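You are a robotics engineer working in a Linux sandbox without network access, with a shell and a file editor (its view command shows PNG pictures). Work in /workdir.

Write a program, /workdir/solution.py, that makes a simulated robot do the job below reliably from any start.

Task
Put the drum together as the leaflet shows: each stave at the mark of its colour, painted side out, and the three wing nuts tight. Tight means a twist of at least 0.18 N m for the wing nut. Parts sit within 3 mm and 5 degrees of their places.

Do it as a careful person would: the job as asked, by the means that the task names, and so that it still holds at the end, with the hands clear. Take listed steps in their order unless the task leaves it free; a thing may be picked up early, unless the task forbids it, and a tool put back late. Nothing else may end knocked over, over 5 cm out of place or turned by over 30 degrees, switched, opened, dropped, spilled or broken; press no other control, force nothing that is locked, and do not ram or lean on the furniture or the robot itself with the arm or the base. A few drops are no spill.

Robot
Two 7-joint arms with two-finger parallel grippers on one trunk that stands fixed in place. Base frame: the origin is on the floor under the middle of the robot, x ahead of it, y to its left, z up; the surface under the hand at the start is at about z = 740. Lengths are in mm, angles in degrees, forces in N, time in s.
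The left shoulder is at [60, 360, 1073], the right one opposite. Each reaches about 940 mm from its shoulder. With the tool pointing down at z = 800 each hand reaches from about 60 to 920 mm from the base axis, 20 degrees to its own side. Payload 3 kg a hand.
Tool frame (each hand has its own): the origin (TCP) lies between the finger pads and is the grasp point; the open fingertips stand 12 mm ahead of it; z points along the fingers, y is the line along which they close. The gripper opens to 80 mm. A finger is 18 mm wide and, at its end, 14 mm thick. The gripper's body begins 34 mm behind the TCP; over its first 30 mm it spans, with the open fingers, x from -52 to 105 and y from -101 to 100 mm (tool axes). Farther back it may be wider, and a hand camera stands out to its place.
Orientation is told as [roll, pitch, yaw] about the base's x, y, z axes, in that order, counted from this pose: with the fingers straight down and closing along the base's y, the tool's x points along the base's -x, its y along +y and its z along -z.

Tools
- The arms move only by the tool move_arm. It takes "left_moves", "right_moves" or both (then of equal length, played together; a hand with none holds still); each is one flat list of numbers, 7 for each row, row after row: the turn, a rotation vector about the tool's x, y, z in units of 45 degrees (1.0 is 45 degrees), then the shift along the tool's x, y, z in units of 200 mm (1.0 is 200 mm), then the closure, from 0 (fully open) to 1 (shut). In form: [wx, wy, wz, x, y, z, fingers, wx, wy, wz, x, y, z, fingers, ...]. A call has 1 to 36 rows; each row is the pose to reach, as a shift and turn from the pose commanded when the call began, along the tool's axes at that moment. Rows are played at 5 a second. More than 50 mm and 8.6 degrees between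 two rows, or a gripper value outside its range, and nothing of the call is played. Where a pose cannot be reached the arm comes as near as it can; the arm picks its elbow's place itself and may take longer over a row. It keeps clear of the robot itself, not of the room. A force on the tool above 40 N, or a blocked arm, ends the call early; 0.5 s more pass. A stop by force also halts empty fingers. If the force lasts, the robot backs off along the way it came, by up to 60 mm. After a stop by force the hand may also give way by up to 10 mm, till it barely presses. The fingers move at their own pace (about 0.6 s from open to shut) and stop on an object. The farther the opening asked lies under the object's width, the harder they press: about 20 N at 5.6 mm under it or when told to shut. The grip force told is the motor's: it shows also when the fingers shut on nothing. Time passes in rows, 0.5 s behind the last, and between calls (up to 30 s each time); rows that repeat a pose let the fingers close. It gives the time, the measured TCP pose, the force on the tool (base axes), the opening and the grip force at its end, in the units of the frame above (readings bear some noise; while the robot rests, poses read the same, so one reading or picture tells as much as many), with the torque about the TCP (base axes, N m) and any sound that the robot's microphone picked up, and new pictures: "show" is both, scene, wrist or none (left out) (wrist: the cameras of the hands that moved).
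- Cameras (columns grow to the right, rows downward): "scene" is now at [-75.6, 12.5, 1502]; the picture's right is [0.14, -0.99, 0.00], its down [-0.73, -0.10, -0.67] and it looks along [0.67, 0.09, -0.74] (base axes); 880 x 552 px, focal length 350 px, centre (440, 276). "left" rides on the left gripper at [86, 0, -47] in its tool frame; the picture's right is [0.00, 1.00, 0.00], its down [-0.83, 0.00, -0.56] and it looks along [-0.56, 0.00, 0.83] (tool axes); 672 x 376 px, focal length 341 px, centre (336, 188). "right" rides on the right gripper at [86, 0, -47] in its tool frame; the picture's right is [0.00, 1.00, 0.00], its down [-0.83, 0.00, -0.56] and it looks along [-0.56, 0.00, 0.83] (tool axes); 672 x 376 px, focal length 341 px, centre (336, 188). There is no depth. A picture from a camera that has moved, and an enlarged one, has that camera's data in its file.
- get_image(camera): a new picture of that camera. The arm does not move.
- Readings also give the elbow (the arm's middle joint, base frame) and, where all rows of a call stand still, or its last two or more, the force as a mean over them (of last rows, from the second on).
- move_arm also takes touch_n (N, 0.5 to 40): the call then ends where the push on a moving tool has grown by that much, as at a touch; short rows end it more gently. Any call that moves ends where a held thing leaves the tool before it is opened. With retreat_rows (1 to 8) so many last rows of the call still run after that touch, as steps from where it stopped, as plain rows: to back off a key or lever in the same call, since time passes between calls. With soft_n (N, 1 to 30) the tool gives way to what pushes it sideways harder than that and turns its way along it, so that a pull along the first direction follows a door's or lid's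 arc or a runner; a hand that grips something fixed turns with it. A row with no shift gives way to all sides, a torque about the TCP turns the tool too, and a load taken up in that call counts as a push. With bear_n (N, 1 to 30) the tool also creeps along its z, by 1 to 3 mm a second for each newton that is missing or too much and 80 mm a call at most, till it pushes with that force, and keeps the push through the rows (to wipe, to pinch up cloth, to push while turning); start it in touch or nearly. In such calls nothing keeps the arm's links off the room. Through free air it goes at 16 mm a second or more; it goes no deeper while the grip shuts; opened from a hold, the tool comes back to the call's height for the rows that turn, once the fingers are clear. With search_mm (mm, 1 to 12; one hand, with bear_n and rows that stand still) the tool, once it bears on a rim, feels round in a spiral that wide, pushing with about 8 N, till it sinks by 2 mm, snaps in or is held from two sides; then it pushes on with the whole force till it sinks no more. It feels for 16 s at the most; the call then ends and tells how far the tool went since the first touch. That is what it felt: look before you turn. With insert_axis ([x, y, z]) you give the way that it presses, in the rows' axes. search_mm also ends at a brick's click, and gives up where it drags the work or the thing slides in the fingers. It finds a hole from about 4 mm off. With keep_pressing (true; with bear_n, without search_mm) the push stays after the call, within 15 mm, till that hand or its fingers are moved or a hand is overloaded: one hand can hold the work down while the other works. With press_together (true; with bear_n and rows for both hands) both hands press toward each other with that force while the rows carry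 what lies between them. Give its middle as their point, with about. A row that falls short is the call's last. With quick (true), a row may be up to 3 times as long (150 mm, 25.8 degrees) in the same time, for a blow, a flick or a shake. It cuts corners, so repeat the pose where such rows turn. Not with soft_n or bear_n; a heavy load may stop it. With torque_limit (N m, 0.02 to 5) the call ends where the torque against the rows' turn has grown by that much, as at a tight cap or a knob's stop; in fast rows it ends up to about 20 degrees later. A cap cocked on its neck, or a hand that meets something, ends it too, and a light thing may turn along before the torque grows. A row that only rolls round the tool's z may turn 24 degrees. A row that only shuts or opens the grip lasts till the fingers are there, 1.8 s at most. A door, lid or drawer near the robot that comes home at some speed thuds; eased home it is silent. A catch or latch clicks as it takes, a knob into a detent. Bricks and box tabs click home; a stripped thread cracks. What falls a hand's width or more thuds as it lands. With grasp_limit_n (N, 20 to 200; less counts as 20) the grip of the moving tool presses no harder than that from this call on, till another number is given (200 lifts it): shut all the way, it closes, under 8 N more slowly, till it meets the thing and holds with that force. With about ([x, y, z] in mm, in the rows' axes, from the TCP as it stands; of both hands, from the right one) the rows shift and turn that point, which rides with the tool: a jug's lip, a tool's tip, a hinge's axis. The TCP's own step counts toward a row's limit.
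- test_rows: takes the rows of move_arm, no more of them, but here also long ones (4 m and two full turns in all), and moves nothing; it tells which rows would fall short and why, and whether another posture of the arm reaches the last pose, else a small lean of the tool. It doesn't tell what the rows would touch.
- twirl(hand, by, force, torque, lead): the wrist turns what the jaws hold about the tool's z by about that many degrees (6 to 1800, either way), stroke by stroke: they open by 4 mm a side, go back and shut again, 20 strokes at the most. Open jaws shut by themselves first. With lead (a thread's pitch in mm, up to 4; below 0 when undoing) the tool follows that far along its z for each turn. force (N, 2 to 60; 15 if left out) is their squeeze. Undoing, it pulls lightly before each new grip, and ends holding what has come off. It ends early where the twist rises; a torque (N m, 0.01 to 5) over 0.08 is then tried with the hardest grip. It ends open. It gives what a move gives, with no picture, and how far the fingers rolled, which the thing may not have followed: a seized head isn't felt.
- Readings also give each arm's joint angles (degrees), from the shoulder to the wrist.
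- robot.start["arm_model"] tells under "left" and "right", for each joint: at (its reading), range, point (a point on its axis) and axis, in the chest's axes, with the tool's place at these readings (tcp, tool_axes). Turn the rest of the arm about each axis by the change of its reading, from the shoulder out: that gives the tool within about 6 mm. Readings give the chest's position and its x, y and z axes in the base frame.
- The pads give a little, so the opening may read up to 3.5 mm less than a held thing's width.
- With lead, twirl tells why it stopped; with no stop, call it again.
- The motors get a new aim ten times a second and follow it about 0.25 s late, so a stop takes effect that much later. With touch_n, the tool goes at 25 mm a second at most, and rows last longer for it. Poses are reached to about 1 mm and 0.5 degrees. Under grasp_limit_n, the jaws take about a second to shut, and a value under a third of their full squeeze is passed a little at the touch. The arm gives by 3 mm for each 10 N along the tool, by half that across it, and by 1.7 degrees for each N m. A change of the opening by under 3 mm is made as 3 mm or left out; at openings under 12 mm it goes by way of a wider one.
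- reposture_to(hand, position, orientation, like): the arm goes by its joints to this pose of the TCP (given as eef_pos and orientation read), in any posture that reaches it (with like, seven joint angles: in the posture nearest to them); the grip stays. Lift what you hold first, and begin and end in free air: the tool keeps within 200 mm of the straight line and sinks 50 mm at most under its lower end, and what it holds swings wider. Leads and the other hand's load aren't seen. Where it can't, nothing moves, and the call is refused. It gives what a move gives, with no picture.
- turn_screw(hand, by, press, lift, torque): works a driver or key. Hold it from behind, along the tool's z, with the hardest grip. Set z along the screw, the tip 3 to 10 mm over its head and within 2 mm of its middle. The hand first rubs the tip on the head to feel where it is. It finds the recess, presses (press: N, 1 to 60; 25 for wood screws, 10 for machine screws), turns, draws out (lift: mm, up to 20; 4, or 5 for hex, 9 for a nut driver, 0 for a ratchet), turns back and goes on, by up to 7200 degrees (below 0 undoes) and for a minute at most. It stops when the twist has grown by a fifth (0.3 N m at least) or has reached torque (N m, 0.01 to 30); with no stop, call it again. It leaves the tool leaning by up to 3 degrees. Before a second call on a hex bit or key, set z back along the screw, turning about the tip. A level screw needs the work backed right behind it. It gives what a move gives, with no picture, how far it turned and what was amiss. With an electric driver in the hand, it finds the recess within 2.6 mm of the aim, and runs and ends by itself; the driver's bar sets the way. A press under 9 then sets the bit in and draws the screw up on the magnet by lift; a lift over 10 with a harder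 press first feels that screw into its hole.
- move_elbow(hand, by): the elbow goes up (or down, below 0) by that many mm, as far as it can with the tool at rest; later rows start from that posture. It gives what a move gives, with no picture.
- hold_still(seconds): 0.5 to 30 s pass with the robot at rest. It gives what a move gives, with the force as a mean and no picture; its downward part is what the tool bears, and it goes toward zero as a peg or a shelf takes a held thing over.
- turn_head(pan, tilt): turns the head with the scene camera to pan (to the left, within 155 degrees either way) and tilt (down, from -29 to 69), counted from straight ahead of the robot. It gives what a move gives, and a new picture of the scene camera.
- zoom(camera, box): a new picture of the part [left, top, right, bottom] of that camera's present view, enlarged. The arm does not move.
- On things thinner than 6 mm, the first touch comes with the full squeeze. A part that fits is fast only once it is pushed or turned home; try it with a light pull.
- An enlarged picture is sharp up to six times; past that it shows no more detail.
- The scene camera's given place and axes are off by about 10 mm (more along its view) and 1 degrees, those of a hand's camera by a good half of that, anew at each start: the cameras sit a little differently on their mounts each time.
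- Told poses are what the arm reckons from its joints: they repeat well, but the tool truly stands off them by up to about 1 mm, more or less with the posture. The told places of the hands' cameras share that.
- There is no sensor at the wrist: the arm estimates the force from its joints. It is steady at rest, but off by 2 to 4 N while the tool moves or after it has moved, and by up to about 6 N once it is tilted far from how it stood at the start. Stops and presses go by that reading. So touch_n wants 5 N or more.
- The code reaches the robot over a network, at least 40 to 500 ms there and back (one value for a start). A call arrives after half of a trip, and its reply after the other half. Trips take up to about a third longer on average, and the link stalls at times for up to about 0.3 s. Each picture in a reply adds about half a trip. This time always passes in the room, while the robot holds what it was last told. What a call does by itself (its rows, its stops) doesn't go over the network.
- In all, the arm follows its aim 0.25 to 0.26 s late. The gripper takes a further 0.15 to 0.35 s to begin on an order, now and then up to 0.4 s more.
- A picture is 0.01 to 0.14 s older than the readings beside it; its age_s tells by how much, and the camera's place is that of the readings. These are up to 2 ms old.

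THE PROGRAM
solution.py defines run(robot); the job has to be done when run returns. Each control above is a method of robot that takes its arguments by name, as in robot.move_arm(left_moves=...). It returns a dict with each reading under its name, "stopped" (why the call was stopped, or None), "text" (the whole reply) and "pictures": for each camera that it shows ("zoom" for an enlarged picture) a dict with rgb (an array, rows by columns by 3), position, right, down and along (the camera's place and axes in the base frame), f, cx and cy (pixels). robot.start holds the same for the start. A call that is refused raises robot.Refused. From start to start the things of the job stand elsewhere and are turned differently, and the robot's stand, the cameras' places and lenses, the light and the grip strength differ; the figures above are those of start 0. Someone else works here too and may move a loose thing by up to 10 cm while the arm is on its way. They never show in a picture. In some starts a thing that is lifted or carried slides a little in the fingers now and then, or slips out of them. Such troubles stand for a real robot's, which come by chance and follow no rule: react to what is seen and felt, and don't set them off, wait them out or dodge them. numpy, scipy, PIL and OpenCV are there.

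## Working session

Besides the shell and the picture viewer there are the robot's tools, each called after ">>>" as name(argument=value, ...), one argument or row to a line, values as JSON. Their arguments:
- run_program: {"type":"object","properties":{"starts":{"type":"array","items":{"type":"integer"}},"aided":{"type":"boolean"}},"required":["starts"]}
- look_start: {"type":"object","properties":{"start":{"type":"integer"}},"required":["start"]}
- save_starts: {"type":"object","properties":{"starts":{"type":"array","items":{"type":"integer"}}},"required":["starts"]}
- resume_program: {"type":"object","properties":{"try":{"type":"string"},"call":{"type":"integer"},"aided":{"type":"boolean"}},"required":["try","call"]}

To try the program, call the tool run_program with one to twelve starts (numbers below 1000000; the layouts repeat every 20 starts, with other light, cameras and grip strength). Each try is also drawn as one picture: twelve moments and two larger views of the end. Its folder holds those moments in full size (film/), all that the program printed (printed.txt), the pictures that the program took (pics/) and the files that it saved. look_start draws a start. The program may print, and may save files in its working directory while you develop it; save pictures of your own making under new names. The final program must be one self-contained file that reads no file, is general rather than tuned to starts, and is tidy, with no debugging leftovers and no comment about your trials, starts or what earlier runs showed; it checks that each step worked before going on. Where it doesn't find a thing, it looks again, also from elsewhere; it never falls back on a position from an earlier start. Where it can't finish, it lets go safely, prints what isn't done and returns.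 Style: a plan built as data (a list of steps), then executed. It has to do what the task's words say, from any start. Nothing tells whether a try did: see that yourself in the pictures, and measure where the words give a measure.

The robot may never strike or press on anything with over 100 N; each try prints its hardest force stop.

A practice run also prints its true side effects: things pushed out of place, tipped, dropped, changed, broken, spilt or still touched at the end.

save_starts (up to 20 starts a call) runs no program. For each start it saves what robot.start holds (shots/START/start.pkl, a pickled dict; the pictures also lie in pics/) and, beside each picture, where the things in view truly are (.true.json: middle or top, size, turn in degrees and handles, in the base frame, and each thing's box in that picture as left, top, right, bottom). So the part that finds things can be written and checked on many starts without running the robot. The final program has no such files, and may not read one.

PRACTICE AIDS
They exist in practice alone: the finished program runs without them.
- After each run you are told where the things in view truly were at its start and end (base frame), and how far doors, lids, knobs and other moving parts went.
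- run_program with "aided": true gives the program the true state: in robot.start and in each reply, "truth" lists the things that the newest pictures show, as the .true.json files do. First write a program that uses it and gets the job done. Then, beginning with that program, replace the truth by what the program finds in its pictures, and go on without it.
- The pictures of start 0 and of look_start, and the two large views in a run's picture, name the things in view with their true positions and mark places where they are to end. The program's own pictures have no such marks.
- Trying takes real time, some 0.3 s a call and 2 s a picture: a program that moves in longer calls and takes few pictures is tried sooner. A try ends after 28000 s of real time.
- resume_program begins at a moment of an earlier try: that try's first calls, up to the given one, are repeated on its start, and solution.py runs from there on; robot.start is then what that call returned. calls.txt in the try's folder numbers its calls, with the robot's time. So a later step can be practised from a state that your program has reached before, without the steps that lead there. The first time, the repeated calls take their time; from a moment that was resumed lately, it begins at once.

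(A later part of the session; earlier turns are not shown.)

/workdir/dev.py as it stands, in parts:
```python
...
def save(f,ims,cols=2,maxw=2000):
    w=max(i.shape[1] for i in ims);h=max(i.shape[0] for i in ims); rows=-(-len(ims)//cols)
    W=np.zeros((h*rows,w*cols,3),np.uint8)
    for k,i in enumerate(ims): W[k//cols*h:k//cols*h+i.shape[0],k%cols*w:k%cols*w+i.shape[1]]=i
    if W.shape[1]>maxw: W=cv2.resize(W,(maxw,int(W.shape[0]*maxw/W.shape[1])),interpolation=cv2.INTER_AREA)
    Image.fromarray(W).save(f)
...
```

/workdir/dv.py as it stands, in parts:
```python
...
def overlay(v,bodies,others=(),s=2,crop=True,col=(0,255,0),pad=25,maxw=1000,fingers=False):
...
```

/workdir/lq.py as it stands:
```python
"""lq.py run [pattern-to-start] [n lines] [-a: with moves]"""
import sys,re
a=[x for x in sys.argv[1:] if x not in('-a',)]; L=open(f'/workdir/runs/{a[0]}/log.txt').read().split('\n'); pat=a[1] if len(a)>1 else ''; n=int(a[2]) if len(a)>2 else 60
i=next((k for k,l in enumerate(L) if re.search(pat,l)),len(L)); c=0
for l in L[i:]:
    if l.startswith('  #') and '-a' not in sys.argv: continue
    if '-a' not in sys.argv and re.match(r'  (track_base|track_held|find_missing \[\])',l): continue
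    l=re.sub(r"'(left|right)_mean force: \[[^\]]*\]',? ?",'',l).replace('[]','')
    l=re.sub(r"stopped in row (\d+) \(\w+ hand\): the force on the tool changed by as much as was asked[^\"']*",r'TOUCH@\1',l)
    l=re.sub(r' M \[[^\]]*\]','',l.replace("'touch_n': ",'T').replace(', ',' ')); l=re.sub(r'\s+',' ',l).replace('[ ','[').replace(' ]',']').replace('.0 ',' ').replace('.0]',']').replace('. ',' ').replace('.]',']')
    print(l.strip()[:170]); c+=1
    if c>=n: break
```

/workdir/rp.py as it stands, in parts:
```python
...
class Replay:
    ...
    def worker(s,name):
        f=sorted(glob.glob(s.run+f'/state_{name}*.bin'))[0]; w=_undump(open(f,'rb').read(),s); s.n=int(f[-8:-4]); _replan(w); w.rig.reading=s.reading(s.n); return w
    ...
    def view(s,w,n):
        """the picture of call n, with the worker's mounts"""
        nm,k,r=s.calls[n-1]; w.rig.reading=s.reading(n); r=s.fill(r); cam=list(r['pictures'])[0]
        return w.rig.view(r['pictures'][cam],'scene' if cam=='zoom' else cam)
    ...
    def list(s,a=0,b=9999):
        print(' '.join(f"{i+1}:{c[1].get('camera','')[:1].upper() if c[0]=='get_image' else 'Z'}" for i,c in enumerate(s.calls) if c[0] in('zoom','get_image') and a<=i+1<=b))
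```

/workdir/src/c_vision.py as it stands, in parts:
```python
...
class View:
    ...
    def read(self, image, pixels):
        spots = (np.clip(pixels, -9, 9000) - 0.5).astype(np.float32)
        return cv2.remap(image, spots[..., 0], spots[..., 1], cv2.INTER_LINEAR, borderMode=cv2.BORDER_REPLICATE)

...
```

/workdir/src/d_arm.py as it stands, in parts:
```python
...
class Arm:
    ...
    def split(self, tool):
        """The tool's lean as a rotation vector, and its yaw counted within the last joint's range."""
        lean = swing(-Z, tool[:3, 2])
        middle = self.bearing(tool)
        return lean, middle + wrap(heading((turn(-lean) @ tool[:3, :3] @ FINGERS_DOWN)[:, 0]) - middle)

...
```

```bash
cd /workdir && python lq.py 039_start22 'step 17' 24 | grep -v '^spot [a-m,o-z]' ; echo; python lq.py 039_start25 'step 17' 14 | grep -v '^spot [a-m,o-z]'; python lq.py 039_start25 'take_stock' 1;  grep take_stock runs/039_start25/log.txt; echo; python lq.py 039_start35 'step 13' 6 | grep -v '^spot [a-m,o-z]'; echo;  python lq.py 039_start28 'step 15' 200 | grep -v '^spot [a-m,o-z]' | grep -v 'find_missing\|track_rack' | head -70
```

```text
== step 17 nut call 632 t 1130.8
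first_move nut [815 -357 748 31 86 -31] 4.62 right grasp [-6 -0 20 0 -99 0] ('stage' [454 -122 748 -39 83 39]) (12.4s)
spot nut 0.7 at [814.1 -358.87 748.04] moved [-0.83 -1.39 -0.27] [0.18 -0.34 0.18] (0.1s)
first_move nut [454 -122 748 -39 83 39] 3.94 left grasp [-6 -0 15 117 0 -137] ('stage' [463 128 744 29 14 -127]) (4.4s)
spot nut 0.29 at [457.62 -117.96 748.45] moved [3.39 3.98 0.05] [-1.43 0.5 -0.98] (0.1s)
!! TROUBLE the nut cannot be taken where it is
== survey call 650 t 1193.6
track_rack [709.15 263.5 739.59 -0.52 -0.2 91.91] [710.05 263.39 739.8 0.1 0.11 92.09] (0.6s)
spot nut 0.59 at [457.45 -117.83 752.76] moved [0.67 0.88 0.01] [-0.27 0.02 -0.24] (0.2s)
spot nut 0.57 at [587.77 98.7 931.16] moved [0.57 0.29 -0.03] [-0.1 0.04 -0.27] (0.1s)
spot nut 0.43 at [731.87 7.35 931.17] moved [-0.2 0.67 -0.03] [-0.08 0.17 -0.05] (0.1s)
spot nut 0.46 at [731.52 7.34 931.4] moved [-0.54 0.66 0.2] [-0.1 0.14 -0.07] (0.3s)
review (0.7s)
survey +++++++++++++++++-- (2.3s)
== step 17 nut call 664 t 1242.8
!! TROUBLE the nut cannot be taken where it is
== survey call 664 t 1242.8
track_rack [709.15 263.5 739.59 -0.52 -0.2 91.91] [709.15 263.5 739.59 -0.52 -0.2 91.91] (0.6s)
spot nut 0.6 at [457.54 -117.9 752.76] moved [0.77 0.81 0.02] [-0.28 0.02 -0.22] (0.2s)
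spot nut 0.56 at [587.85 98.64 931.15] moved [0.58 0.27 -0.03] [-0.06 0.08 -0.03] (0.1s)
spot nut 0.45 at [731.93 7.23 931.19] moved [-0.2 0.58 -0.02] [-0.11 0.02 0.1] (0.1s)
spot nut 0.48 at [731.5 7.21 931.5] moved [-0.64 0.57 0.3] [-0.12 -0.03 0.08] (0.2s)
review (0.7s)
survey +++++++++++++++++-- (2.3s)

== step 17 nut call 616 t 1060.1
!! TROUBLE the nut is not to be found
== survey call 616 t 1060.1
track_rack [769.14 278.81 739.09 -0.27 -0.09 92.91] [765.18 278.56 739.38 0.05 0.07 93.11] (0.6s)
spot nut 0.51 at [582.49 93.55 931.44] moved [0.68 1.74 -0] [0.12 -0.2 -0.12] (0.1s)
spot nut 0.56 at [581.93 93.58 931.48] moved [0.12 1.76 0.03] [-0.03 -0.44 -0.05] (0.3s)
spot nut 0.44 at [728.76 7.11 931.21] moved [-1.55 0.38 0] [-0.34 0.16 -0.11] (0.1s)
spot nut 0.45 at [729.36 7.14 930.81] moved [-0.96 0.41 -0.4] [-0.3 0.3 -0.08] (0.2s)
review ['nut'] (0.7s)
find_missing [('nut' None)] (3.1s)
find_missing [('nut' None)] (2.6s)
spot nut 0.51 at [582.49 93.55 931.44] moved [0.68 1.74 -0] [0.13 -0.18 -0.07] (0.4s)
spot nut 0.51 at [582.49 93.55 931.44] moved [0.68 1.74 -0] [0.13 -0.18 -0.07] (0.2s)
spot nut 0.44 at [728.76 7.11 931.21] moved [-1.55 0.38 0] [-0.33 0.17 -0.03] (0.1s)
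take_stock [4.25 3.44 18.3 1.15 -0.12 0.04] ['blue' 'red' 'white' 'blue' 'red' 'white' 'blue' 'red' 'white'] [('base' [630 3 740]) ('rack' [765 279 739]) ('leaflet' [893 
  take_stock [ 4.25  3.44 18.3   1.15 -0.12  0.04] ['blue', 'red', 'white', 'blue', 'red', 'white', 'blue', 'red', 'white'] [('base', [630.0, 3.0, 740.0]), ('rack', [765.0, 279.0, 739.0]), ('leaflet', [893.0, 526.0, 740.0]), ('leaflet', [887.0, -11.0, 740.0]), ('ring', [526.0, -212.0, 740.0]), ('hoop', [534.0, 258.0, 740.0]), ('head', [712.0, -202.0, 740.0]), ('buffer', [572.0, -363.0, 740.0]), ('buffer', [584.0, -324.0, 740.0]), ('buffer', [507.0, -333.0, 740.0]), ('nut', [636.0, -387.0, 749.0]), ('nut', [675.0, -313.0, 748.0])] (12.9s)

== step 13 buffer call 321 t 543.5
!! TROUBLE the buffer cannot be taken where it is
== survey call 321 t 543.5
track_rack [717.43 376.06 739.19 -0.18 -0 96.3] [717.66 375.86 739.99 0.15 0.13 96.42] (0.6s)

== step 15 nut call 529 t 857.2
first_move nut [725 -334 739 -0 -1 6] 1.18 right grasp [0 -0 19 0 1 -0] seat (0.6s)
spot nut 0.71 at [724.79 -333.09 739.19] moved [-0.66 1.12 -0.15] [0.06 0.12 -0.17] (0.1s)
spot nut 0.64 at [732.17 4.97 930.5] moved [1.16 0.91 -0.36] [-0.04 -0.15 0.24] (0.1s)
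== step 16 nut call 604 t 998.2
first_move nut [798 -313 748 81 60 -82] 2.17 right grasp [-7 -0 17 98 0 -151] ('stage' [458 98 743 14 23 -61]) (2.3s)
spot nut 0.66 at [797.82 -311.15 748.06] moved [-0.63 2.15 0.06] [0.35 0 1.13] (0.1s)
first_move nut [460 95 739 0 -0 -62] 0.68 left grasp [0 0 19 -0 0 0] seat (0.6s)
spot nut 0.76 at [458.74 98.96 739.78] moved [-1.26 3.96 0.31] [-0.25 0.17 0.11] (0.1s)
spot nut 0.75 at [590.81 98.26 931.36] moved [-4.83 -1.77 0.27] [-0.1 0.03 3.43] (0.1s)
!! TROUBLE the nut does not sit right
== survey call 719 t 1215.3
spot nut 0.59 at [633.94 -361.83 747.95] moved [-0.15 -0.15 -0.03] [-0.2 -0.06 0.47] (0.1s)
spot nut 0.4 at [732.69 1.4 930.76] moved [-0.14 0.02 0] [0.54 0.14 0.33] (0.1s)
spot nut 0.39 at [732.78 1.4 930.72] moved [-0.05 0.01 -0.04] [0.53 0.12 0.36] (0.3s)
spot nut 0.45 at [591.91 98.06 930.49] moved [-4.7 -1.33 -0.01] [-0.2 -0.53 3.72] (0.1s)
spot nut 0.54 at [590.47 98.17 931.06] moved [-6.14 -1.21 0.55] [-0.09 -0.19 3.63] (0.3s)
review (0.9s)
survey ++++++++++++++++--- (2.1s)
== step 16 nut call 728 t 1233.0
first_move nut [597 99 931 -0 -0 117] 0.6 left grasp [-0 -0 19 -0 -0 180] seat (0.7s)
spot nut 0.73 at [590.88 98.25 930.91] moved [-5.73 -1.13 0.41] [0.01 0 0.01] (0.1s)
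!! TROUBLE the nut does not come away
== survey call 737 t 1250.1
spot nut 0.62 at [633.79 -361.77 748.01] moved [-0.3 -0.09 0.03] [-0.09 -0.17 0.82] (0.1s)
spot nut 0.36 at [729.56 7.47 930.76] moved [-0.09 -0.03 0.01] [0.56 -0.09 0.05] (0.1s)
spot nut 0.36 at [729.52 7.47 930.78] moved [-0.13 -0.03 0.03] [0.55 -0.07 0.05] (0.3s)
spot nut 0.46 at [584.4 102.94 934.1] moved [-5.49 3.02 -0.02] [-1.47 0.25 -0.42] (0.1s)
spot nut 0.32 at [584.94 103.02 934.09] moved [-4.95 3.11 -0.03] [-0.59 -0.86 0.57] (0.3s)
review (0.8s)
survey ++++++++++++++++--- (2.4s)
== step 16 nut call 746 t 1266.7
first_move nut [584 103 934 -1 2 117] 0.6 left grasp [-0 0 19 -2 1 180] seat (0.7s)
spot nut 0.71 at [587.03 105.23 932.58] moved [2.63 2.29 -1.52] [0.74 -0.5 0.07] (0.1s)
!! TROUBLE the nut does not come away
== survey call 755 t 1283.5
spot nut 0.59 at [633.95 -361.82 747.95] moved [-0.15 -0.14 -0.03] [-0.2 -0.07 0.47] (0.1s)
spot nut 0.23 at [721.63 23.41 930.73] moved [-3.63 8.5 -0.02] [2.91 -0.05 -9.1] (0.1s)
spot nut 0.32 at [721.69 23.03 930.74] moved [-3.57 8.12 -0.01] [0.14 0.5 2.9] (0.2s)
spot nut 0.28 at [579.22 102.72 945.1] moved [-8.32 -3.11 0.02] [2.33 -0.13 -20.17] (0.1s)
spot nut 0.14 at [587.06 111.61 945.53] moved [-0.49 5.78 0.45] [0.66 -0.8 35.75] (0.2s)
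review ['nut' 'nut'] (0.8s)
spot nut 0.59 at [633.95 -361.82 747.95] moved [-0.15 -0.14 -0.03] [-0.2 -0.07 0.47] (0.3s)
spot nut 0.21 at [721.48 23.28 930.74] moved [-3.78 8.37 -0.01] [3.22 0.2 -12.29] (0.1s)
spot nut 0.21 at [721.48 23.28 930.74] moved [-3.78 8.37 -0.01] [3.22 0.2 -12.29] (0.2s)
spot nut 0.24 at [579.6 102.71 945.11] moved [-7.94 -3.12 0.03] [2.33 -0.48 -20.38] (0.1s)
spot nut 0.24 at [579.6 102.71 945.11] moved [-7.94 -3.12 0.03] [2.33 -0.48 -20.38] (0.2s)
review ['nut' 'nut'] (0.8s)
spot nut 0.59 at [633.95 -361.82 747.95] moved [-0.15 -0.14 -0.03] [-0.2 -0.07 0.47] (0.3s)
spot nut 0.21 at [721.57 23.25 930.72] moved [-3.68 8.34 -0.03] [2.93 -0.17 0.15] (0.1s)
spot nut 0.21 at [721.57 23.25 930.72] moved [-3.68 8.34 -0.03] [2.93 -0.17 0.15] (0.2s)
spot nut 0.24 at [579.6 102.71 945.11] moved [-7.94 -3.12 0.03] [2.33 -0.48 -20.38] (0.1s)
spot nut 0.1 at [595.44 105.67 944.94] moved [7.9 -0.16 -0.14] [-2.64 1.78 -12.14] (0.2s)
review ['nut' 'nut'] (0.9s)
spot nut 0.59 at [633.95 -361.82 747.95] moved [-0.15 -0.14 -0.03] [-0.2 -0.07 0.47] (0.3s)
spot nut 0.21 at [721.5 23.25 930.74] moved [-3.75 8.34 -0.01] [2.92 -0.1 0.01] (0.1s)
spot nut 0.21 at [721.5 23.25 930.74] moved [-3.75 8.34 -0.01] [2.92 -0.1 0.01] (0.2s)
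spot nut 0.24 at [579.6 102.71 945.11] moved [-7.94 -3.12 0.03] [2.33 -0.48 -20.38] (0.1s)
spot nut 0.24 at [579.6 102.71 945.11] moved [-7.94 -3.12 0.03] [2.33 -0.48 -20.38] (0.2s)
review ['nut' 'nut'] (0.9s)
spot nut 0.59 at [633.95 -361.82 747.95] moved [-0.15 -0.14 -0.03] [-0.2 -0.07 0.47] (0.3s)
spot nut 0.21 at [721.57 23.24 930.72] moved [-3.69 8.34 -0.03] [2.92 -0.16 -0] (0.1s)
spot nut 0.21 at [721.57 23.24 930.72] moved [-3.69 8.34 -0.03] [2.92 -0.16 -0] (0.2s)
spot nut 0.24 at [579.6 102.71 945.11] moved [-7.94 -3.12 0.03] [2.33 -0.48 -20.38] (0.1s)
spot nut 0.24 at [579.6 102.71 945.11] moved [-7.94 -3.12 0.03] [2.33 -0.48 -20.38] (0.2s)
review ['nut' 'nut'] (0.9s)
spot nut 0.59 at [633.95 -361.82 747.95] moved [-0.15 -0.14 -0.03] [-0.2 -0.07 0.47] (0.3s)
spot nut 0.21 at [721.56 23.24 930.72] moved [-3.69 8.34 -0.03] [2.92 -0.15 -0] (0.1s)
spot nut 0.34 at [721.35 23.25 931.11] moved [-3.91 8.35 0.36] [0.96 0.15 12.13] (0.3s)
spot nut 0.24 at [579.6 102.71 945.11] moved [-7.94 -3.12 0.03] [2.33 -0.48 -20.38] (0.1s)
```

```bash
cd /workdir && grep -n 'track_base\|== \|spot nut\|TROUBLE' runs/039_start28/log.txt | sed -n '/step 15/,/survey call 737/p' | sed -E 's/\s+/ /g' | cut -c1-170; python lq.py 039_start28 '# 70[0-9] ' 22 -a
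```

```text
560:== step 15 nut call 529 t 857.2
563: spot nut 0.71 at [ 724.79 -333.09 739.19] moved [-0.66 1.12 -0.15] [ 0.06 0.12 -0.17] (0.1s)
570: track_base [631.27 6.22 739.43 0. 0.01 -0.3 ] sup [0.67, 0.65] scene off [-0.42 1.36 0.15 0.02 0.01 -0.04] (0.3s)
574: track_base [631.17 6.29 739.51 0. 0.02 -0.32] sup [0.66, 0.65] scene off [-0.26 1.49 -0.02 0.02 0.01 -0.02] (0.3s)
635: track_base [633.54 5.26 739.54 0.01 -0.02 -0.4 ] sup [0.68, 0.54] scene off [-0.58 0.89 0.2 0.01 0.01 0.07] (0.2s)
636: spot nut 0.64 at [732.17 4.97 930.5 ] moved [ 1.16 0.91 -0.36] [-0.04 -0.15 0.24] (0.1s)
637:== step 16 nut call 604 t 998.2
640: spot nut 0.66 at [ 797.82 -311.15 748.06] moved [-0.63 2.15 0.06] [0.35 0. 1.13] (0.1s)
656: spot nut 0.76 at [458.74 98.96 739.78] moved [-1.26 3.96 0.31] [-0.25 0.17 0.11] (0.1s)
662: track_base [634.31 4.51 739.6 -0. 0.02 -0.6 ] sup [0.68, 0.56] scene off [ 0.13 0.21 0.4 0.01 0.01 -0.09] (0.2s)
666: track_base [634.08 4.89 739.65 -0.03 -0. -0.59] sup [0.67, 0.55] scene off [ 0.05 0.58 0.12 0.01 -0. -0.02] (0.2s)
673: track_base [633.25 6.61 739.56 -0.02 -0.02 -0.81] sup [0.67, 0.56] scene off [-0.16 0.48 0.16 0.01 -0. 0. ] (0.2s)
682: track_base [633.35 6.77 739.7 -0.01 0.01 -0.98] sup [0.67, 0.55] scene off [-0.04 0.57 0.29 0.01 0.01 -0.07] (0.2s)
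691: track_base [633.49 6.92 739.73 -0.01 0.02 -1.12] sup [0.68, 0.55] scene off [ 0.14 0.53 0.34 0.01 0.01 -0.08] (0.2s)
752: track_base [633.61 9.35 740.04 -0. 0.01 -4.29] sup [0.68, 0.69] scene off [-0.28 0.64 0.06 0.03 0.01 0.17] (0.8s)
753: spot nut 0.75 at [590.81 98.26 931.36] moved [-4.83 -1.77 0.27] [-0.1 0.03 3.43] (0.1s)
754:!! TROUBLE the nut does not sit right
755:== survey call 719 t 1215.3
757: track_base [634.39 8.61 739.47 -0. -0. -4.44] sup [0.69] scene off [-0. 0. 0. -0. -0. -0.] (0.2s)
761: spot nut 0.59 at [ 633.94 -361.83 747.95] moved [-0.15 -0.15 -0.03] [-0.2 -0.06 0.47] (0.1s)
762: spot nut 0.4 at [732.69 1.4 930.76] moved [-0.14 0.02 0. ] [0.54 0.14 0.33] (0.1s)
763: spot nut 0.39 at [732.78 1.4 930.72] moved [-0.05 0.01 -0.04] [0.53 0.12 0.36] (0.3s)
764: spot nut 0.45 at [591.91 98.06 930.49] moved [-4.7 -1.33 -0.01] [-0.2 -0.53 3.72] (0.1s)
765: spot nut 0.54 at [590.47 98.17 931.06] moved [-6.14 -1.21 0.55] [-0.09 -0.19 3.63] (0.3s)
770:== step 16 nut call 728 t 1233.0
773: spot nut 0.73 at [590.88 98.25 930.91] moved [-5.73 -1.13 0.41] [0.01 0. 0.01] (0.1s)
781:!! TROUBLE the nut does not come away
782:== survey call 737 t 1250.1
882:== step 15 nut call 793 t 1405.0
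886: spot nut 0.66 at [ 632.73 -359.96 748. ] moved [-1.36 1.72 0.02] [0.74 0.54 0.26] (0.1s)
902: spot nut 0.78 at [ 463.02 -121.16 740.06] moved [-1.98 3.84 0.59] [-0.11 -0.26 0.01] (0.1s)
908: track_base [622.51 31.67 739.26 0.01 -0. -5.7 ] sup [0.59, 0.13] scene off [-1.41 -0.58 0.25 0. -0.01 -0.08] (0.8s)
912: track_base [623.5 32.12 739.43 0. 0. -5.67] sup [0.6, 0.1] scene off [-0.3 -0.13 0.19 -0. -0.01 -0.02] (0.3s)
921: track_base [623.5 33.43 739.33 0. -0. -6.11] sup [0.61, 0.21] scene off [-0.62 -0.48 0.05 0.04 0. 0.11] (0.2s)
930: track_base [624.93 34.9 739.59 -0.01 0. -6.72] sup [0.6, 0.21] scene off [ 0.26 0.32 0.35 0.05 -0.02 0.11] (0.2s)
937: track_base [624.71 35.26 739.44 -0. -0. -7.08] sup [0.62, 0.16] scene off [-0.25 0.2 -0.04 -0.02 -0. 0.02] (0.2s)
946: track_base [625.46 35.3 739.61 -0.01 -0. -7.19] sup [0.62, 0.14] scene off [0.26 0.28 0.44 0.02 0.01 0.03] (0.2s)
955: track_base [625.75 35.08 739.6 -0. 0. -7.32] sup [0.6, 0.12] scene off [ 0.53 -0.09 0.21 0.05 0.01 0.01] (0.2s)
964: track_base [626.36 37.17 739.59 0. 0. -8.49] sup [0.61, 0.13] scene off [-0.07 0.06 -0.13 -0.08 -0.04 0. ] (0.6s)
973: track_base [626.51 38.1 739.51 -0. -0. -9.12] sup [0.61, 0.2] scene off [-0.03 0.26 0.09 -0.02 -0.01 0.06] (0.2s)
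982: track_base [626.69 39.25 739.52 -0.01 -0. -9.63] sup [0.62, 0.17] scene off [-0.32 0.62 0.32 0. -0.03 0.06] (0.2s)
991: track_base [628.06 39.76 739.46 0.01 0.01 -10.29] sup [0.6, 0.18] scene off [ 0.12 -0.49 0.36 -0. -0.01 0.31] (0.2s)
1000: track_base [627.95 40.62 739.49 -0.01 -0. -10.64] sup [0.6, 0.19] scene off [ 0.01 0.45 -0.25 -0.01 -0.01 0.05] (0.2s)
1009: track_base [629.04 39.22 739.62 -0. 0. -10.35] sup [0.6, 0.2] scene off [ 0.54 0.14 0.57 -0. -0.02 -0.19] (0.2s)
1018: track_base [629.14 39.91 739.52 0. 0. -10.52] sup [0.6, 0.14] scene off [ 0.35 0.01 0.01 -0.02 -0.01 0.02] (0.2s)
1027: track_base [629.03 39.82 739.51 -0. 0. -10.61] sup [0.6, 0.19] scene off [-0.02 -0.08 0.52 0.02 -0.01 -0. ] (0.2s)
1035:!! TROUBLE the nut does not go in
1036:== survey call 945 t 1613.2
1045: track_base [629.07 40.55 739.46 -0. 0. -11.05] sup [0.6] scene off [-0. 0. 0. -0. -0. -0.] (0.2s)
1054: spot nut 0.59 at [ 462.96 -121.89 739.45] moved [-0.05 -0.74 -0.02] [-0.86 0.13 0.37] (0.1s)
1055: spot nut 0.41 at [725.96 22.24 930.73] moved [ 0.7 7.34 -0.02] [ 0.82 0.2 -7. ] (0.1s)
1056: spot nut 0.42 at [725.67 22.39 931.14] moved [0.41 7.48 0.39] [ 1.08 -0.49 -7.2 ] (0.3s)
1057: spot nut 0.25 at [580.17 109.26 945.03] moved [-7.37 3.43 -0.05] [ -0.68 1.49 -17.25] (0.1s)
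1058: spot nut 0.25 at [580.17 109.26 945.03] moved [-7.37 3.43 -0.05] [ -0.68 1.49 -17.25] (0.2s)
1067: spot nut 0.59 at [ 462.96 -121.89 739.45] moved [-0.05 -0.74 -0.02] [-0.86 0.13 0.37] (0.1s)
1068: spot nut 0.46 at [725.51 22.36 931.12] moved [-0.16 -0.03 -0.02] [0.16 0.47 0.16] (0.1s)
1069: spot nut 0.46 at [725.51 22.36 931.12] moved [-0.16 -0.03 -0.02] [0.16 0.47 0.16] (0.2s)
1070: spot nut 0.25 at [580.17 109.26 945.03] moved [-7.37 3.43 -0.05] [ -0.68 1.49 -17.25] (0.1s)
1071: spot nut 0.16 at [579.75 108.97 945.12] moved [-7.79 3.14 0.04] [ -1.04 -0.85 -16.82] (0.3s)
1083: spot nut 0.59 at [ 462.96 -121.89 739.45] moved [-0.05 -0.74 -0.02] [-0.86 0.13 0.37] (0.1s)
1084: spot nut 0.46 at [725.51 22.36 931.12] moved [-0.16 -0.03 -0.02] [0.16 0.47 0.16] (0.1s)
1085: spot nut 0.46 at [725.51 22.36 931.12] moved [-0.16 -0.03 -0.02] [0.16 0.47 0.16] (0.2s)
1086: spot nut 0.25 at [580.17 109.26 945.03] moved [-7.37 3.43 -0.05] [ -0.68 1.49 -17.25] (0.1s)
1087: spot nut 0.25 at [580.17 109.26 945.03] moved [-7.37 3.43 -0.05] [ -0.68 1.49 -17.25] (0.2s)
1097: spot nut 0.59 at [ 462.96 -121.89 739.45] moved [-0.05 -0.74 -0.02] [-0.86 0.13 0.37] (0.1s)
1098: spot nut 0.46 at [725.51 22.36 931.12] moved [-0.16 -0.03 -0.02] [0.16 0.47 0.16] (0.1s)
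1099: spot nut 0.46 at [725.51 22.36 931.12] moved [-0.16 -0.03 -0.02] [0.16 0.47 0.16] (0.2s)
1100: spot nut 0.25 at [580.17 109.26 945.03] moved [-7.37 3.43 -0.05] [ -0.68 1.49 -17.25] (0.1s)
1101: spot nut 0.12 at [586.5 110.63 944.84] moved [-1.04 4.8 -0.24] [ 0.75 0.15 -17.84] (0.2s)
1110: spot nut 0.59 at [ 462.96 -121.89 739.45] moved [-0.05 -0.74 -0.02] [-0.86 0.13 0.37] (0.1s)
1111: spot nut 0.46 at [725.51 22.36 931.12] moved [-0.16 -0.03 -0.02] [0.16 0.47 0.16] (0.1s)
1112: spot nut 0.46 at [725.51 22.36 931.12] moved [-0.16 -0.03 -0.02] [0.16 0.47 0.16] (0.2s)
1113: spot nut 0.25 at [580.17 109.26 945.03] moved [-7.37 3.43 -0.05] [ -0.68 1.49 -17.25] (0.1s)
1114: spot nut 0.25 at [580.17 109.26 945.03] moved [-7.37 3.43 -0.05] [ -0.68 1.49 -17.25] (0.2s)
1124: spot nut 0.59 at [ 462.96 -121.89 739.45] moved [-0.05 -0.74 -0.02] [-0.86 0.13 0.37] (0.1s)
1125: spot nut 0.46 at [725.51 22.36 931.12] moved [-0.16 -0.03 -0.02] [0.16 0.47 0.16] (0.1s)
1126: spot nut 0.46 at [725.51 22.36 931.12] moved [-0.16 -0.03 -0.02] [0.16 0.47 0.16] (0.2s)
1127: spot nut 0.25 at [580.17 109.26 945.03] moved [-7.37 3.43 -0.05] [ -0.68 1.49 -17.25] (0.1s)
1128: spot nut 0.25 at [580.17 109.26 945.03] moved [-7.37 3.43 -0.05] [ -0.68 1.49 -17.25] (0.2s)
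1138: spot nut 0.59 at [ 462.96 -121.89 739.45] moved [-0.05 -0.74 -0.02] [-0.86 0.13 0.37] (0.1s)
1139: spot nut 0.46 at [725.51 22.36 931.12] moved [-0.16 -0.03 -0.02] [0.16 0.47 0.16] (0.1s)
1140: spot nut 0.47 at [725.64 22.54 931.18] moved [-0.03 0.14 0.04] [ 0.49 -0.27 0.11] (0.3s)
1141: spot nut 0.25 at [580.17 109.26 945.03] moved [-7.37 3.43 -0.05] [ -0.68 1.49 -17.25] (0.1s)
1142: spot nut 0.25 at [580.17 109.26 945.03] moved [-7.37 3.43 -0.05] [ -0.68 1.49 -17.25] (0.2s)
1151: spot nut 0.59 at [ 462.96 -121.89 739.45] moved [-0.05 -0.74 -0.02] [-0.86 0.13 0.37] (0.1s)
1152: spot nut 0.46 at [725.51 22.36 931.12] moved [-0.16 -0.03 -0.02] [0.16 0.47 0.16] (0.1s)
1153: spot nut 0.46 at [725.51 22.36 931.12] moved [-0.16 -0.03 -0.02] [0.16 0.47 0.16] (0.2s)
1154: spot nut 0.25 at [580.17 109.26 945.03] moved [-7.37 3.43 -0.05] [ -0.68 1.49 -17.25] (0.1s)
1155: spot nut 0.25 at [580.17 109.26 945.03] moved [-7.37 3.43 -0.05] [ -0.68 1.49 -17.25] (0.2s)
1159:== step 13 buffer call 994 t 1778.7
1172:!! TROUBLE the buffer cannot be taken where it is
1173:== survey call 1003 t 1823.8
1175: track_base [629.08 40.54 739.46 -0. 0. -11.07] sup [0.6] scene off [ 0. 0. 0. -0. -0. -0.] (0.2s)
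1181: spot nut 0.58 at [ 462.96 -121.93 739.45] moved [-0.06 -0.77 -0.01] [-0.82 0.05 0.4 ] (0.1s)
1182: spot nut 0.46 at [725.5 22.4 931.13] moved [-0.18 0.04 -0.01] [0.25 0.47 0.22] (0.1s)
1183: spot nut 0.46 at [725.5 22.4 931.13] moved [-0.18 0.04 -0.01] [0.25 0.47 0.22] (0.2s)
1184: spot nut 0.23 at [583.05 109.89 945.12] moved [-4.5 4.06 0.04] [ 1. -0.04 -17.53] (0.1s)
1185: spot nut 0.2 at [580.79 109.1 945.03] moved [-6.76 3.27 -0.05] [ -1.05 0.81 -17.44] (0.2s)
1192: spot nut 0.58 at [ 462.96 -121.93 739.45] moved [-0.06 -0.77 -0.01] [-0.82 0.05 0.4 ] (0.1s)
1193: spot nut 0.46 at [725.42 22.28 931.14] moved [-0.25 -0.07 -0. ] [0.9 0.11 0.04] (0.1s)
1194: spot nut 0.46 at [725.38 22.29 931.16] moved [-0.29 -0.07 0.02] [0.92 0.12 0.04] (0.2s)
1195: spot nut 0.23 at [583.05 109.89 945.12] moved [-4.5 4.06 0.04] [ 1. -0.04 -17.53] (0.1s)
1196: spot nut 0.13 at [582.69 109.91 945.48] moved [-4.86 4.08 0.4 ] [ 1.52 -0.64 -17.43] (0.3s)
1206: spot nut 0.58 at [ 462.96 -121.93 739.45] moved [-0.06 -0.77 -0.01] [-0.82 0.05 0.4 ] (0.1s)
1207: spot nut 0.46 at [725.42 22.28 931.14] moved [-0.25 -0.07 -0. ] [ 0.9 0.11 -0. ] (0.1s)
1208: spot nut 0.46 at [725.42 22.28 931.14] moved [-0.25 -0.07 -0. ] [ 0.9 0.11 -0. ] (0.2s)
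1209: spot nut 0.23 at [583.05 109.89 945.12] moved [-4.5 4.06 0.04] [ 1. -0.04 -17.53] (0.1s)
1210: spot nut 0.23 at [583.05 109.89 945.12] moved [-4.5 4.06 0.04] [ 1. -0.04 -17.53] (0.2s)
1218: spot nut 0.58 at [ 462.96 -121.93 739.45] moved [-0.06 -0.77 -0.01] [-0.82 0.05 0.4 ] (0.1s)
1219: spot nut 0.46 at [725.42 22.28 931.14] moved [-0.25 -0.07 -0. ] [ 0.9 0.11 -0. ] (0.1s)
1220: spot nut 0.46 at [725.42 22.28 931.14] moved [-0.25 -0.07 -0. ] [ 0.9 0.11 -0. ] (0.2s)
1221: spot nut 0.23 at [583.05 109.89 945.12] moved [-4.5 4.06 0.04] [ 1. -0.04 -17.53] (0.1s)
1222: spot nut 0.13 at [582.35 109.75 945.19] moved [-5.19 3.93 0.11] [ 0.92 0.18 -17.54] (0.3s)
1229: spot nut 0.58 at [ 462.96 -121.93 739.45] moved [-0.06 -0.77 -0.01] [-0.82 0.05 0.4 ] (0.1s)
1230: spot nut 0.46 at [725.42 22.28 931.14] moved [-0.25 -0.07 -0. ] [0.9 0.11 0. ] (0.1s)
1231: spot nut 0.46 at [725.42 22.28 931.14] moved [-0.25 -0.07 -0. ] [0.9 0.11 0. ] (0.2s)
1232: spot nut 0.23 at [583.05 109.89 945.12] moved [-4.5 4.06 0.04] [ 1. -0.04 -17.53] (0.1s)
1233: spot nut 0.23 at [583.05 109.89 945.12] moved [-4.5 4.06 0.04] [ 1. -0.04 -17.53] (0.2s)
1241: spot nut 0.58 at [ 462.96 -121.93 739.45] moved [-0.06 -0.77 -0.01] [-0.82 0.05 0.4 ] (0.1s)
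1242: spot nut 0.46 at [725.42 22.29 931.14] moved [-0.25 -0.07 -0. ] [ 0.92 0.1 -0. ] (0.1s)
1243: spot nut 0.46 at [725.42 22.29 931.14] moved [-0.25 -0.07 -0. ] [ 0.92 0.1 -0. ] (0.2s)
1244: spot nut 0.23 at [583.05 109.89 945.12] moved [-4.5 4.06 0.04] [ 1. -0.04 -17.53] (0.1s)
1245: spot nut 0.23 at [583.05 109.89 945.12] moved [-4.5 4.06 0.04] [ 1. -0.04 -17.53] (0.2s)
1253: spot nut 0.58 at [ 462.96 -121.93 739.45] moved [-0.06 -0.77 -0.01] [-0.82 0.05 0.4 ] (0.1s)
1254: spot nut 0.46 at [725.42 22.28 931.14] moved [-0.25 -0.07 -0. ] [0.9 0.11 0. ] (0.1s)
1255: spot nut 0.49 at [725.73 22.46 931.5 ] moved [0.06 0.1 0.36] [ 1.38 -0.62 -0.08] (0.3s)
1256: spot nut 0.23 at [583.05 109.89 945.12] moved [-4.5 4.06 0.04] [ 1. -0.04 -17.53] (0.1s)
1257: spot nut 0.23 at [583.05 109.89 945.12] moved [-4.5 4.06 0.04] [ 1. -0.04 -17.53] (0.2s)
1264: spot nut 0.58 at [ 462.96 -121.93 739.45] moved [-0.06 -0.77 -0.01] [-0.82 0.05 0.4 ] (0.1s)
1265: spot nut 0.46 at [725.42 22.29 931.14] moved [-0.25 -0.07 -0. ] [0.92 0.1 0.07] (0.1s)
1266: spot nut 0.46 at [725.42 22.29 931.14] moved [-0.25 -0.07 -0. ] [0.92 0.1 0.07] (0.2s)
1267: spot nut 0.23 at [583.05 109.89 945.12] moved [-4.5 4.06 0.04] [ 1. -0.04 -17.53] (0.1s)
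1268: spot nut 0.23 at [583.05 109.89 945.12] moved [-4.5 4.06 0.04] [ 1. -0.04 -17.53] (0.2s)
1272:== step 13 buffer call 1046 t 2013.5
1286:!! TROUBLE the buffer is not where it was
# 700 l 10 {'torque_limit': 0.55} t 1178.4 [590.7 99 952.9] [-0.3 -0.1 138] F [-6.3 11.6 11.7] w 14.9 43.6
# 701 l 2 t 1180.7 [590.1 100.2 952.1] [-0.2 0.2 137.7] F [-1.2 -0.9 -0.4] w 54 0
# 702 l 9 t 1183.1 [590.9 95.7 947.5] [-0.2 0 -40.4] F [-1 1.6 -1.7] w 54 0
# 703 l 2 t 1184.2 [590.5 95.4 948] [0.2 0.4 -41.8] F [-0.4 -0.1 -0.8] w 54 0.1
# 704 l 2 t 1186 [591.3 97 947.8] [0.3 0.4 -41.7] F [-0.4 4.2 -0.5] w 14.9 44.6
# 705 l 9 {'torque_limit': 0.55} t 1188.4 [590.3 99.6 952.3] [-0.4 -0.3 138.4] F [-5.2 12.7 11.1] w 14.9 43.9
# 706 l 2 t 1190.7 [589.7 100.2 952.2] [-0.4 -0.2 138.3] F [-0.8 -0.2 -0.2] w 54 0.1
# 707 l 9 t 1193.2 [589.9 95.5 947.4] [0.1 0 -41.2] F [-1.3 1.7 -1.2] w 54 0
# 708 l 2 t 1194.2 [590.8 95 947.1] [0.1 0 -41.6] F [0.2 0.8 -0.3] w 54 0
# 709 l 2 t 1195.9 [591.2 97.2 947] [0.1 0.1 -41.5] F [-0.5 3.9 -0.6] w 14.9 43.7
# 710 l 10 {'torque_limit': 0.55} t 1199 [593.5 100.9 951.2] [-0.6 -0.1 138.7] F [0 15.5 10.6] w 14.9 44.2
# 711 l 2 t 1201.5 [593 101.5 950.9] [-0.6 0.1 138.7] F [0.4 1.5 -0.9] w 54 0.1
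# 712 l 9 t 1204.1 [590.5 94.7 946.2] [-0.1 0 -40.9] F [-0.5 1.1 -0.8] w 54 0
# 713 l 2 t 1205.1 [591.4 95.8 947.2] [-0.1 0 -41.7] F [-0.9 1.2 -1.2] w 54 0.1
# 714 l 2 t 1207 [592.1 97.6 946.6] [0.3 0.3 -41.5] F [1.5 4.6 0] w 14.9 44.2
# 715 l 7 {'torque_limit': 0.55} t 1209 [589.3 97.3 947.7] [-0.4 0 -175.2] F [-9.1 5.4 3.4] w 14.9 44.4
# 716 l 2 t 1211.3 [588.9 97.7 946.6] [-0.2 0 -175.3] F [0.1 1.6 -0.4] w 54 0
# 717 l 17 t 1215.3 [592.4 92.9 988.3] [0.2 -0.1 -63] F [-0.7 0.6 -1.9] w 54 0.2
track_base [633.61 9.35 740.04 -0 0.01 -4.29] sup [0.68 0.69] scene off [-0.28 0.64 0.06 0.03 0.01 0.17] (0.8s)
spot nut 0.75 at [590.81 98.26 931.36] moved [-4.83 -1.77 0.27] [-0.1 0.03 3.43] (0.1s)
!! TROUBLE the nut does not sit right
== survey call 719 t 1215.3
```

```bash
cd /workdir && python lq.py 039_start28 '# 63[0-9] ' 75 -a | cut -c1-150 | grep -v 'track_held' | sed -n '1,12p;28,62p'; cat > t25.py <<'E'
from rp import *
R=Replay('039_start28'); w=R.worker('99_0719'); b=w.bench; R.list(630,730)
ims=[]
for n in (718,719):
    v=R.view(w,n); ims.append(overlay(v,[b.base]+[p for p in b.parts if p.kind in('nut','hoop','buffer') and p.placed],b.bodies,crop=False,maxw=1000))
Image.fromarray(np.vstack(ims)).save('v/a.png')
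E
python t25.py
```

```text
# 630 l 2 t 1060.8 [586.1 92.1 975.4] [0.1 -0.2 44] F [-1 0 -0.4] w 38.9 43.3
# 631 l 2 {T7.0} t 1061.9 [585.9 93.1 965.9] [0.1 -0.2 44] F [-1.4 1.8 -0.4] w 38.9 44
track_base [634.08 4.89 739.65 -0.03 -0 -0.59] sup [0.67 0.55] scene off [0.05 0.58 0.12 0.01 -0 -0.02] (0.2s)
# 634 l 3 t 1064.3 [586.1 92.1 960.6] [0 0.3 43.7] F [-1.3 1.6 -0.5] w 38.9 44.2
# 635 l 3 t 1065.5 [586.1 92.7 959.9] [0 0.3 43.7] F [0.1 1.1 -0.8] w 38.9 44.2
# 636 l 7 {T7.0} t 1067.6 [585.9 93.2 955.5] [-0.1 0.3 43.7] F [-0.9 0.5 -0.5] w 38.9 43.5 ["TOUCH@7's line as far along as the tool got"]
# 637 l 3 t 1068.8 [586.3 92.9 964.4] [0 0.3 43.7] F [-1.4 1.4 -1.6] w 38.9 44.3
# 638 l 1 {T7.0} t 1069.6 [586.3 92.9 966.5] [0 0.3 43.7] F [-0.7 0.8 -0.9] w 38.9 43.7
track_base [633.25 6.61 739.56 -0.02 -0.02 -0.81] sup [0.67 0.56] scene off [-0.16 0.48 0.16 0.01 -0 0] (0.2s)
# 641 l 3 t 1072 [585.1 94.8 960.8] [0 0.3 44.2] F [-0.8 0.8 -1.2] w 38.9 44.2
# 642 l 3 t 1073.3 [585.7 94.4 960.7] [0 0.3 43.7] F [-0.4 0.4 -0.4] w 38.9 43.3
# 643 l 3 t 1074.5 [585.5 94.3 960.4] [-0.1 0.7 44] F [-1.2 0.5 -1.6] w 38.9 44.1
# 661 l 3 t 1096.3 [585.4 94.5 961.4] [-0.2 -6.7 42.8] F [-0.4 0.7 -1.1] w 38.9 43.8
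# 662 l 3 t 1097.6 [585.8 95 961.1] [-0.3 -6.3 43.1] F [-1.4 -0.5 -1.1] w 38.9 44
# 663 l 7 {T7.0} t 1099.9 [585.5 95.6 955.9] [-0.3 -6.3 43.1] F [-0.8 2 -1.2] w 38.9 44.7 ["TOUCH@7's line as far along as the tool got"]
# 664 l 3 {T9} t 1101.3 [585.5 95.6 955.9] [-0.3 -6.3 43.1] F [-0.2 1.7 -1.6] w 38.9 44.2 ["TOUCH@3's line as far along as the tool got"]
# 665 l 21 {'bear_n': 5} t 1106.1 [585.7 95.5 953.7] [-4.9 2.5 153.2] F [-5.7 4.9 3.6] w 39.1 44.4
# 666 l 2 t 1108.4 [585.3 95.9 953.3] [-4.7 2.5 153.2] F [-0.8 0.7 -1.1] w 54.2 0
# 667 l 12 t 1111.4 [586.4 95 952] [0.1 -6.3 40.5] F [-1 0.5 -0.3] w 54.2 0
# 668 l 2 t 1112.5 [590.6 94.8 952.1] [0.2 0.2 41.3] F [-1.3 0.1 0.1] w 54.2 0.1
# 669 l 2 t 1114.4 [589.8 96 952] [0.3 0.2 41.4] F [-3.5 4 0.3] w 14.9 44.3
# 670 l 14 {'torque_limit': 0.55} t 1117.8 [590.8 97.6 954] [-0.1 -0.1 137.9] F [-5.9 9.6 6.8] w 14.9 43.4
# 671 l 2 t 1120.3 [590.9 97.7 954.1] [0 0 137.2] F [-0.4 0.9 -1.6] w 54 0
# 672 l 9 t 1122.8 [590.4 95.4 950.6] [-0.2 -0.1 -40.5] F [-1.6 0.8 -0.9] w 54 0.1
# 673 l 2 t 1123.8 [590.4 95.3 950.6] [0.2 0.3 -41.5] F [0 1.2 -0.2] w 54 0
# 674 l 2 t 1125.5 [591.1 97 950.4] [0.2 0.2 -41.4] F [-0.4 4.3 -1.1] w 14.9 44.1
# 675 l 9 {'torque_limit': 0.55} t 1127.9 [592.7 100.4 955.3] [-0.7 -0.3 138.7] F [0.7 13.6 8.1] w 14.9 44.3
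# 676 l 2 t 1130.4 [592.1 100.7 955.2] [-0.6 -0.1 138.7] F [-0.9 0.6 -1.2] w 54 0.1
# 677 l 9 t 1132.8 [590.3 94.5 950.5] [0.3 0.1 -41] F [-1 0.4 -2] w 54 0
# 678 l 2 t 1133.9 [590.3 96.4 950.4] [-0.1 -0.2 -41.9] F [-0.9 0.5 -2.7] w 54 0.1
# 679 l 2 t 1135.7 [591.1 97.9 949.8] [-0.2 0.1 -41.7] F [-1.3 5 -0.9] w 14.9 44.3
# 680 l 10 {'torque_limit': 0.55} t 1138.3 [590.5 99 953.2] [-0.1 -0.4 138] F [-6.8 8.3 6.6] w 14.9 43.7
# 681 l 2 t 1140.6 [589.6 99.4 952.9] [-0.1 -0.3 138] F [-1.1 1 -0.2] w 54 0.1
# 682 l 9 t 1143.1 [591.2 96.8 949.5] [-0.3 0.2 -41.2] F [-1 1.1 -0.6] w 54 0.1
# 683 l 2 t 1144.1 [590.6 95.2 949.4] [0 -0.2 -42.2] F [0 0.7 -1.1] w 54 0
# 684 l 2 t 1145.8 [591.1 97 949.4] [0.1 -0.2 -42.1] F [-0.4 5.4 -0.3] w 14.9 43.9
# 685 l 9 {'torque_limit': 0.55} t 1148.2 [591.9 100.5 953.5] [-0.6 -0.1 138.3] F [-1.7 13.4 11.2] w 14.9 44
# 686 l 2 t 1150.6 [591.5 101.1 953.3] [-0.5 0.1 138.2] F [-1.2 1.8 -1] w 54 0
# 687 l 9 t 1153 [590.2 94.7 948.9] [-0.1 -0.1 -40.6] F [-1.4 0.6 -2] w 54 0.1
# 688 l 2 t 1154.1 [590.2 95.7 949] [-0.1 -0.1 -41.6] F [-0.1 1.3 -0.7] w 54 0.1
# 689 l 2 t 1155.7 [591 97.6 949.2] [0 -0.1 -41.4] F [1.7 3.7 -0.3] w 14.9 44.3
# 690 l 10 {'torque_limit': 0.55} t 1158.4 [592 100.2 952.8] [-0.5 0.2 138.4] F [0.3 11 6.3] w 14.9 44.1
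# 691 l 2 t 1160.7 [591.7 101.1 951.8] [-0.5 0.3 138.3] F [-0.3 0.4 -0.5] w 54 0.1
# 692 l 9 t 1163.1 [590.5 95.8 948.9] [0.3 0.2 -41] F [-1.4 0.9 -2] w 54 0
# 693 l 2 t 1164.2 [590.6 95 948.6] [-0.2 -0.2 -41.8] F [-0.2 0.5 -0.3] w 54 0.1
# 694 l 2 t 1165.8 [591 97.5 948.6] [-0.2 -0.2 -41.6] F [-0.1 5.7 0.7] w 14.9 44.1
# 695 l 9 {'torque_limit': 0.55} t 1168.3 [590.9 99 952.1] [0 0.3 138.5] F [-4.4 12.3 10] w 14.9 43.3
632:L 633:Z 639:L 640:Z 648:L 649:Z 657:L 658:Z 718:L 719:Z 721:Z 722:Z 723:Z 724:Z 726:L 728:L 730:L
```

View /workdir/v/a.png

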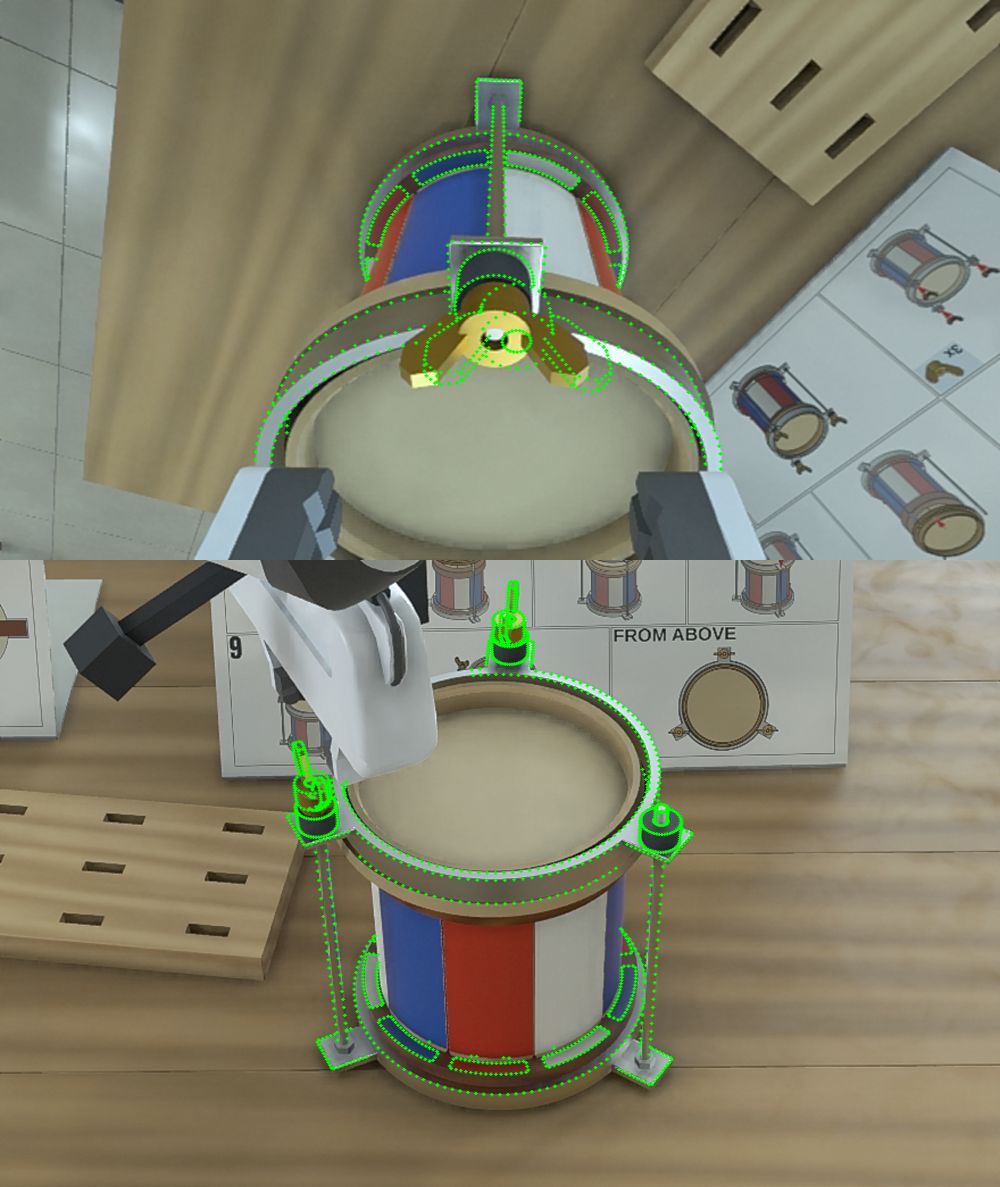

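```bash
cd /workdir && cat > t26.py <<'E'
import re,glob,sys
for d in sorted(glob.glob('runs/'+sys.argv[1]+'*')):
    L=open(d+'/log.txt').read().split('\n'); kind=None; out=[]; bz=740
    for i,l in enumerate(L):
        m=re.match(r'== step (\d+) (.*) call',l)
        if m: kind=m.group(2); out.append('|') if kind==sys.argv[2] else None
        if l.startswith('  track_base'): bz=float(re.search(r'\[\s*\S+\s+\S+\s+(\S+)',l).group(1))
        if kind==sys.argv[2]:
            if 'first_move' in l and 'seat' in l: out.append('g'+re.search(r'grasp \[(.*?)\]',l).group(1).split()[2])
            if 'track_held' in l: out.append('h'+re.search(r'track_held (\S+)',l).group(1)+'/'+str(round(max(abs(float(x)) for x in re.search(r'moved \[(.*?)\]',l).group(1).split()[3:]),1)))
            if re.search(r"# \d+ \w 7 \{'touch_n': 7",l) and 'track_held' in ''.join(L[i-5:i]):
                z=float(re.search(r' t \S+ \[\S+ \S+ (\S+)\]',l).group(1)); out.append('Z%.1f%s'%(z-bz,'!' if 'stopped' in l else ''))
            if 'bear_n' in l:
                z=float(re.search(r' t \S+ \[\S+ \S+ (\S+)\]',l).group(1)); out.append('B%.1f'%(z-bz)+str(re.search(r'F (\[.*?\])',l).group(1)))
    print(d[5:],' '.join(out).replace('|','\n    ')[:900])
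E
python t26.py 039 nut
```

```text
039_start21 
039_start22 
     h0.83/1.0 g19. h0.78/0.3 h0.78/0.1 Z216.5 B215.7[-3.7, 0.1, 4.2] 
     h0.83/0.7 g19. h0.8/0.6 h0.78/0.2 Z215.4 B214.4[-3.7, -0.8, 4.9] 
     h0.88/0.5 
     
     
     
     
    
039_start23 
     g19. h0.7/0.6 h0.69/0.3 Z216.1 B215.3[3.2, -1.4, 5.1] 
     g19. h0.73/0.2 h0.71/0.2 Z214.7 B213.8[-0.5, -1.2, 5.6] 
     h0.81/0.7 g19. h0.68/0.6 h0.77/0.6 Z220.5 B219.5[-4.8, 2.8, 4.0]
039_start24 
     g19. h0.69/0.7 h0.7/0.4 Z215.2 B213.1[0.8, -0.2, 5.2] 
     h0.78/0.6 g19. h0.79/0.4 h0.74/0.5 Z215.8 B212.9[1.2, -1.9, 6.0] 
     h0.77/0.5 g19. h0.68/1.1 h0.7/0.6 Z215.2 B214.0[-0.2, -1.7, 4.3]
039_start25 
     h0.78/0.8 g19. h0.73/0.4 h0.7/0.3 Z216.4! B215.6[-1.9, 0.5, 4.2] 
     h0.78/0.8 g19. h0.83/0.4 h0.83/0.2 Z215.6 B215.0[-0.5, 2.7, 5.9] 
     
     
     
     
     
    
039_start26 
039_start28 
     g19. h0.67/0.3 h0.67/0.1 Z215.7 B214.9[5.1, 0.8, 5.1] 
     h0.78/0.6 g19. h0.77/0.3 h0.76/0.1 Z215.9! h0.75/0.5 Z216.8! h0.77/3.2 Z217.2! h0.77/3.7 Z216.2! B214.0[-5.7, 4.9, 3.6] 
     g19. 
     g19. 
     h0.78/0.4 g19. h0.55/0.8 h0.67/2.1 Z223.5! h0.47/5.3 Z224.6! h0.67/1.0 Z224.0! h0.63/1.0 Z223.8! h0.65/0.9 Z223.4! h0.65/0.2 Z223.5! h0.6/0.9 Z223.6! h0.64/0.2 Z223.8! h0.6/0.4 Z223.8! h0.65/0.8 Z223.9! h0.58/1.1 Z223.7! h0.65/1.0 Z224.0! h0.62/0.5 Z223.5! h0.65/0.7 Z223.4! h0.91/0.8
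039_start35 
```

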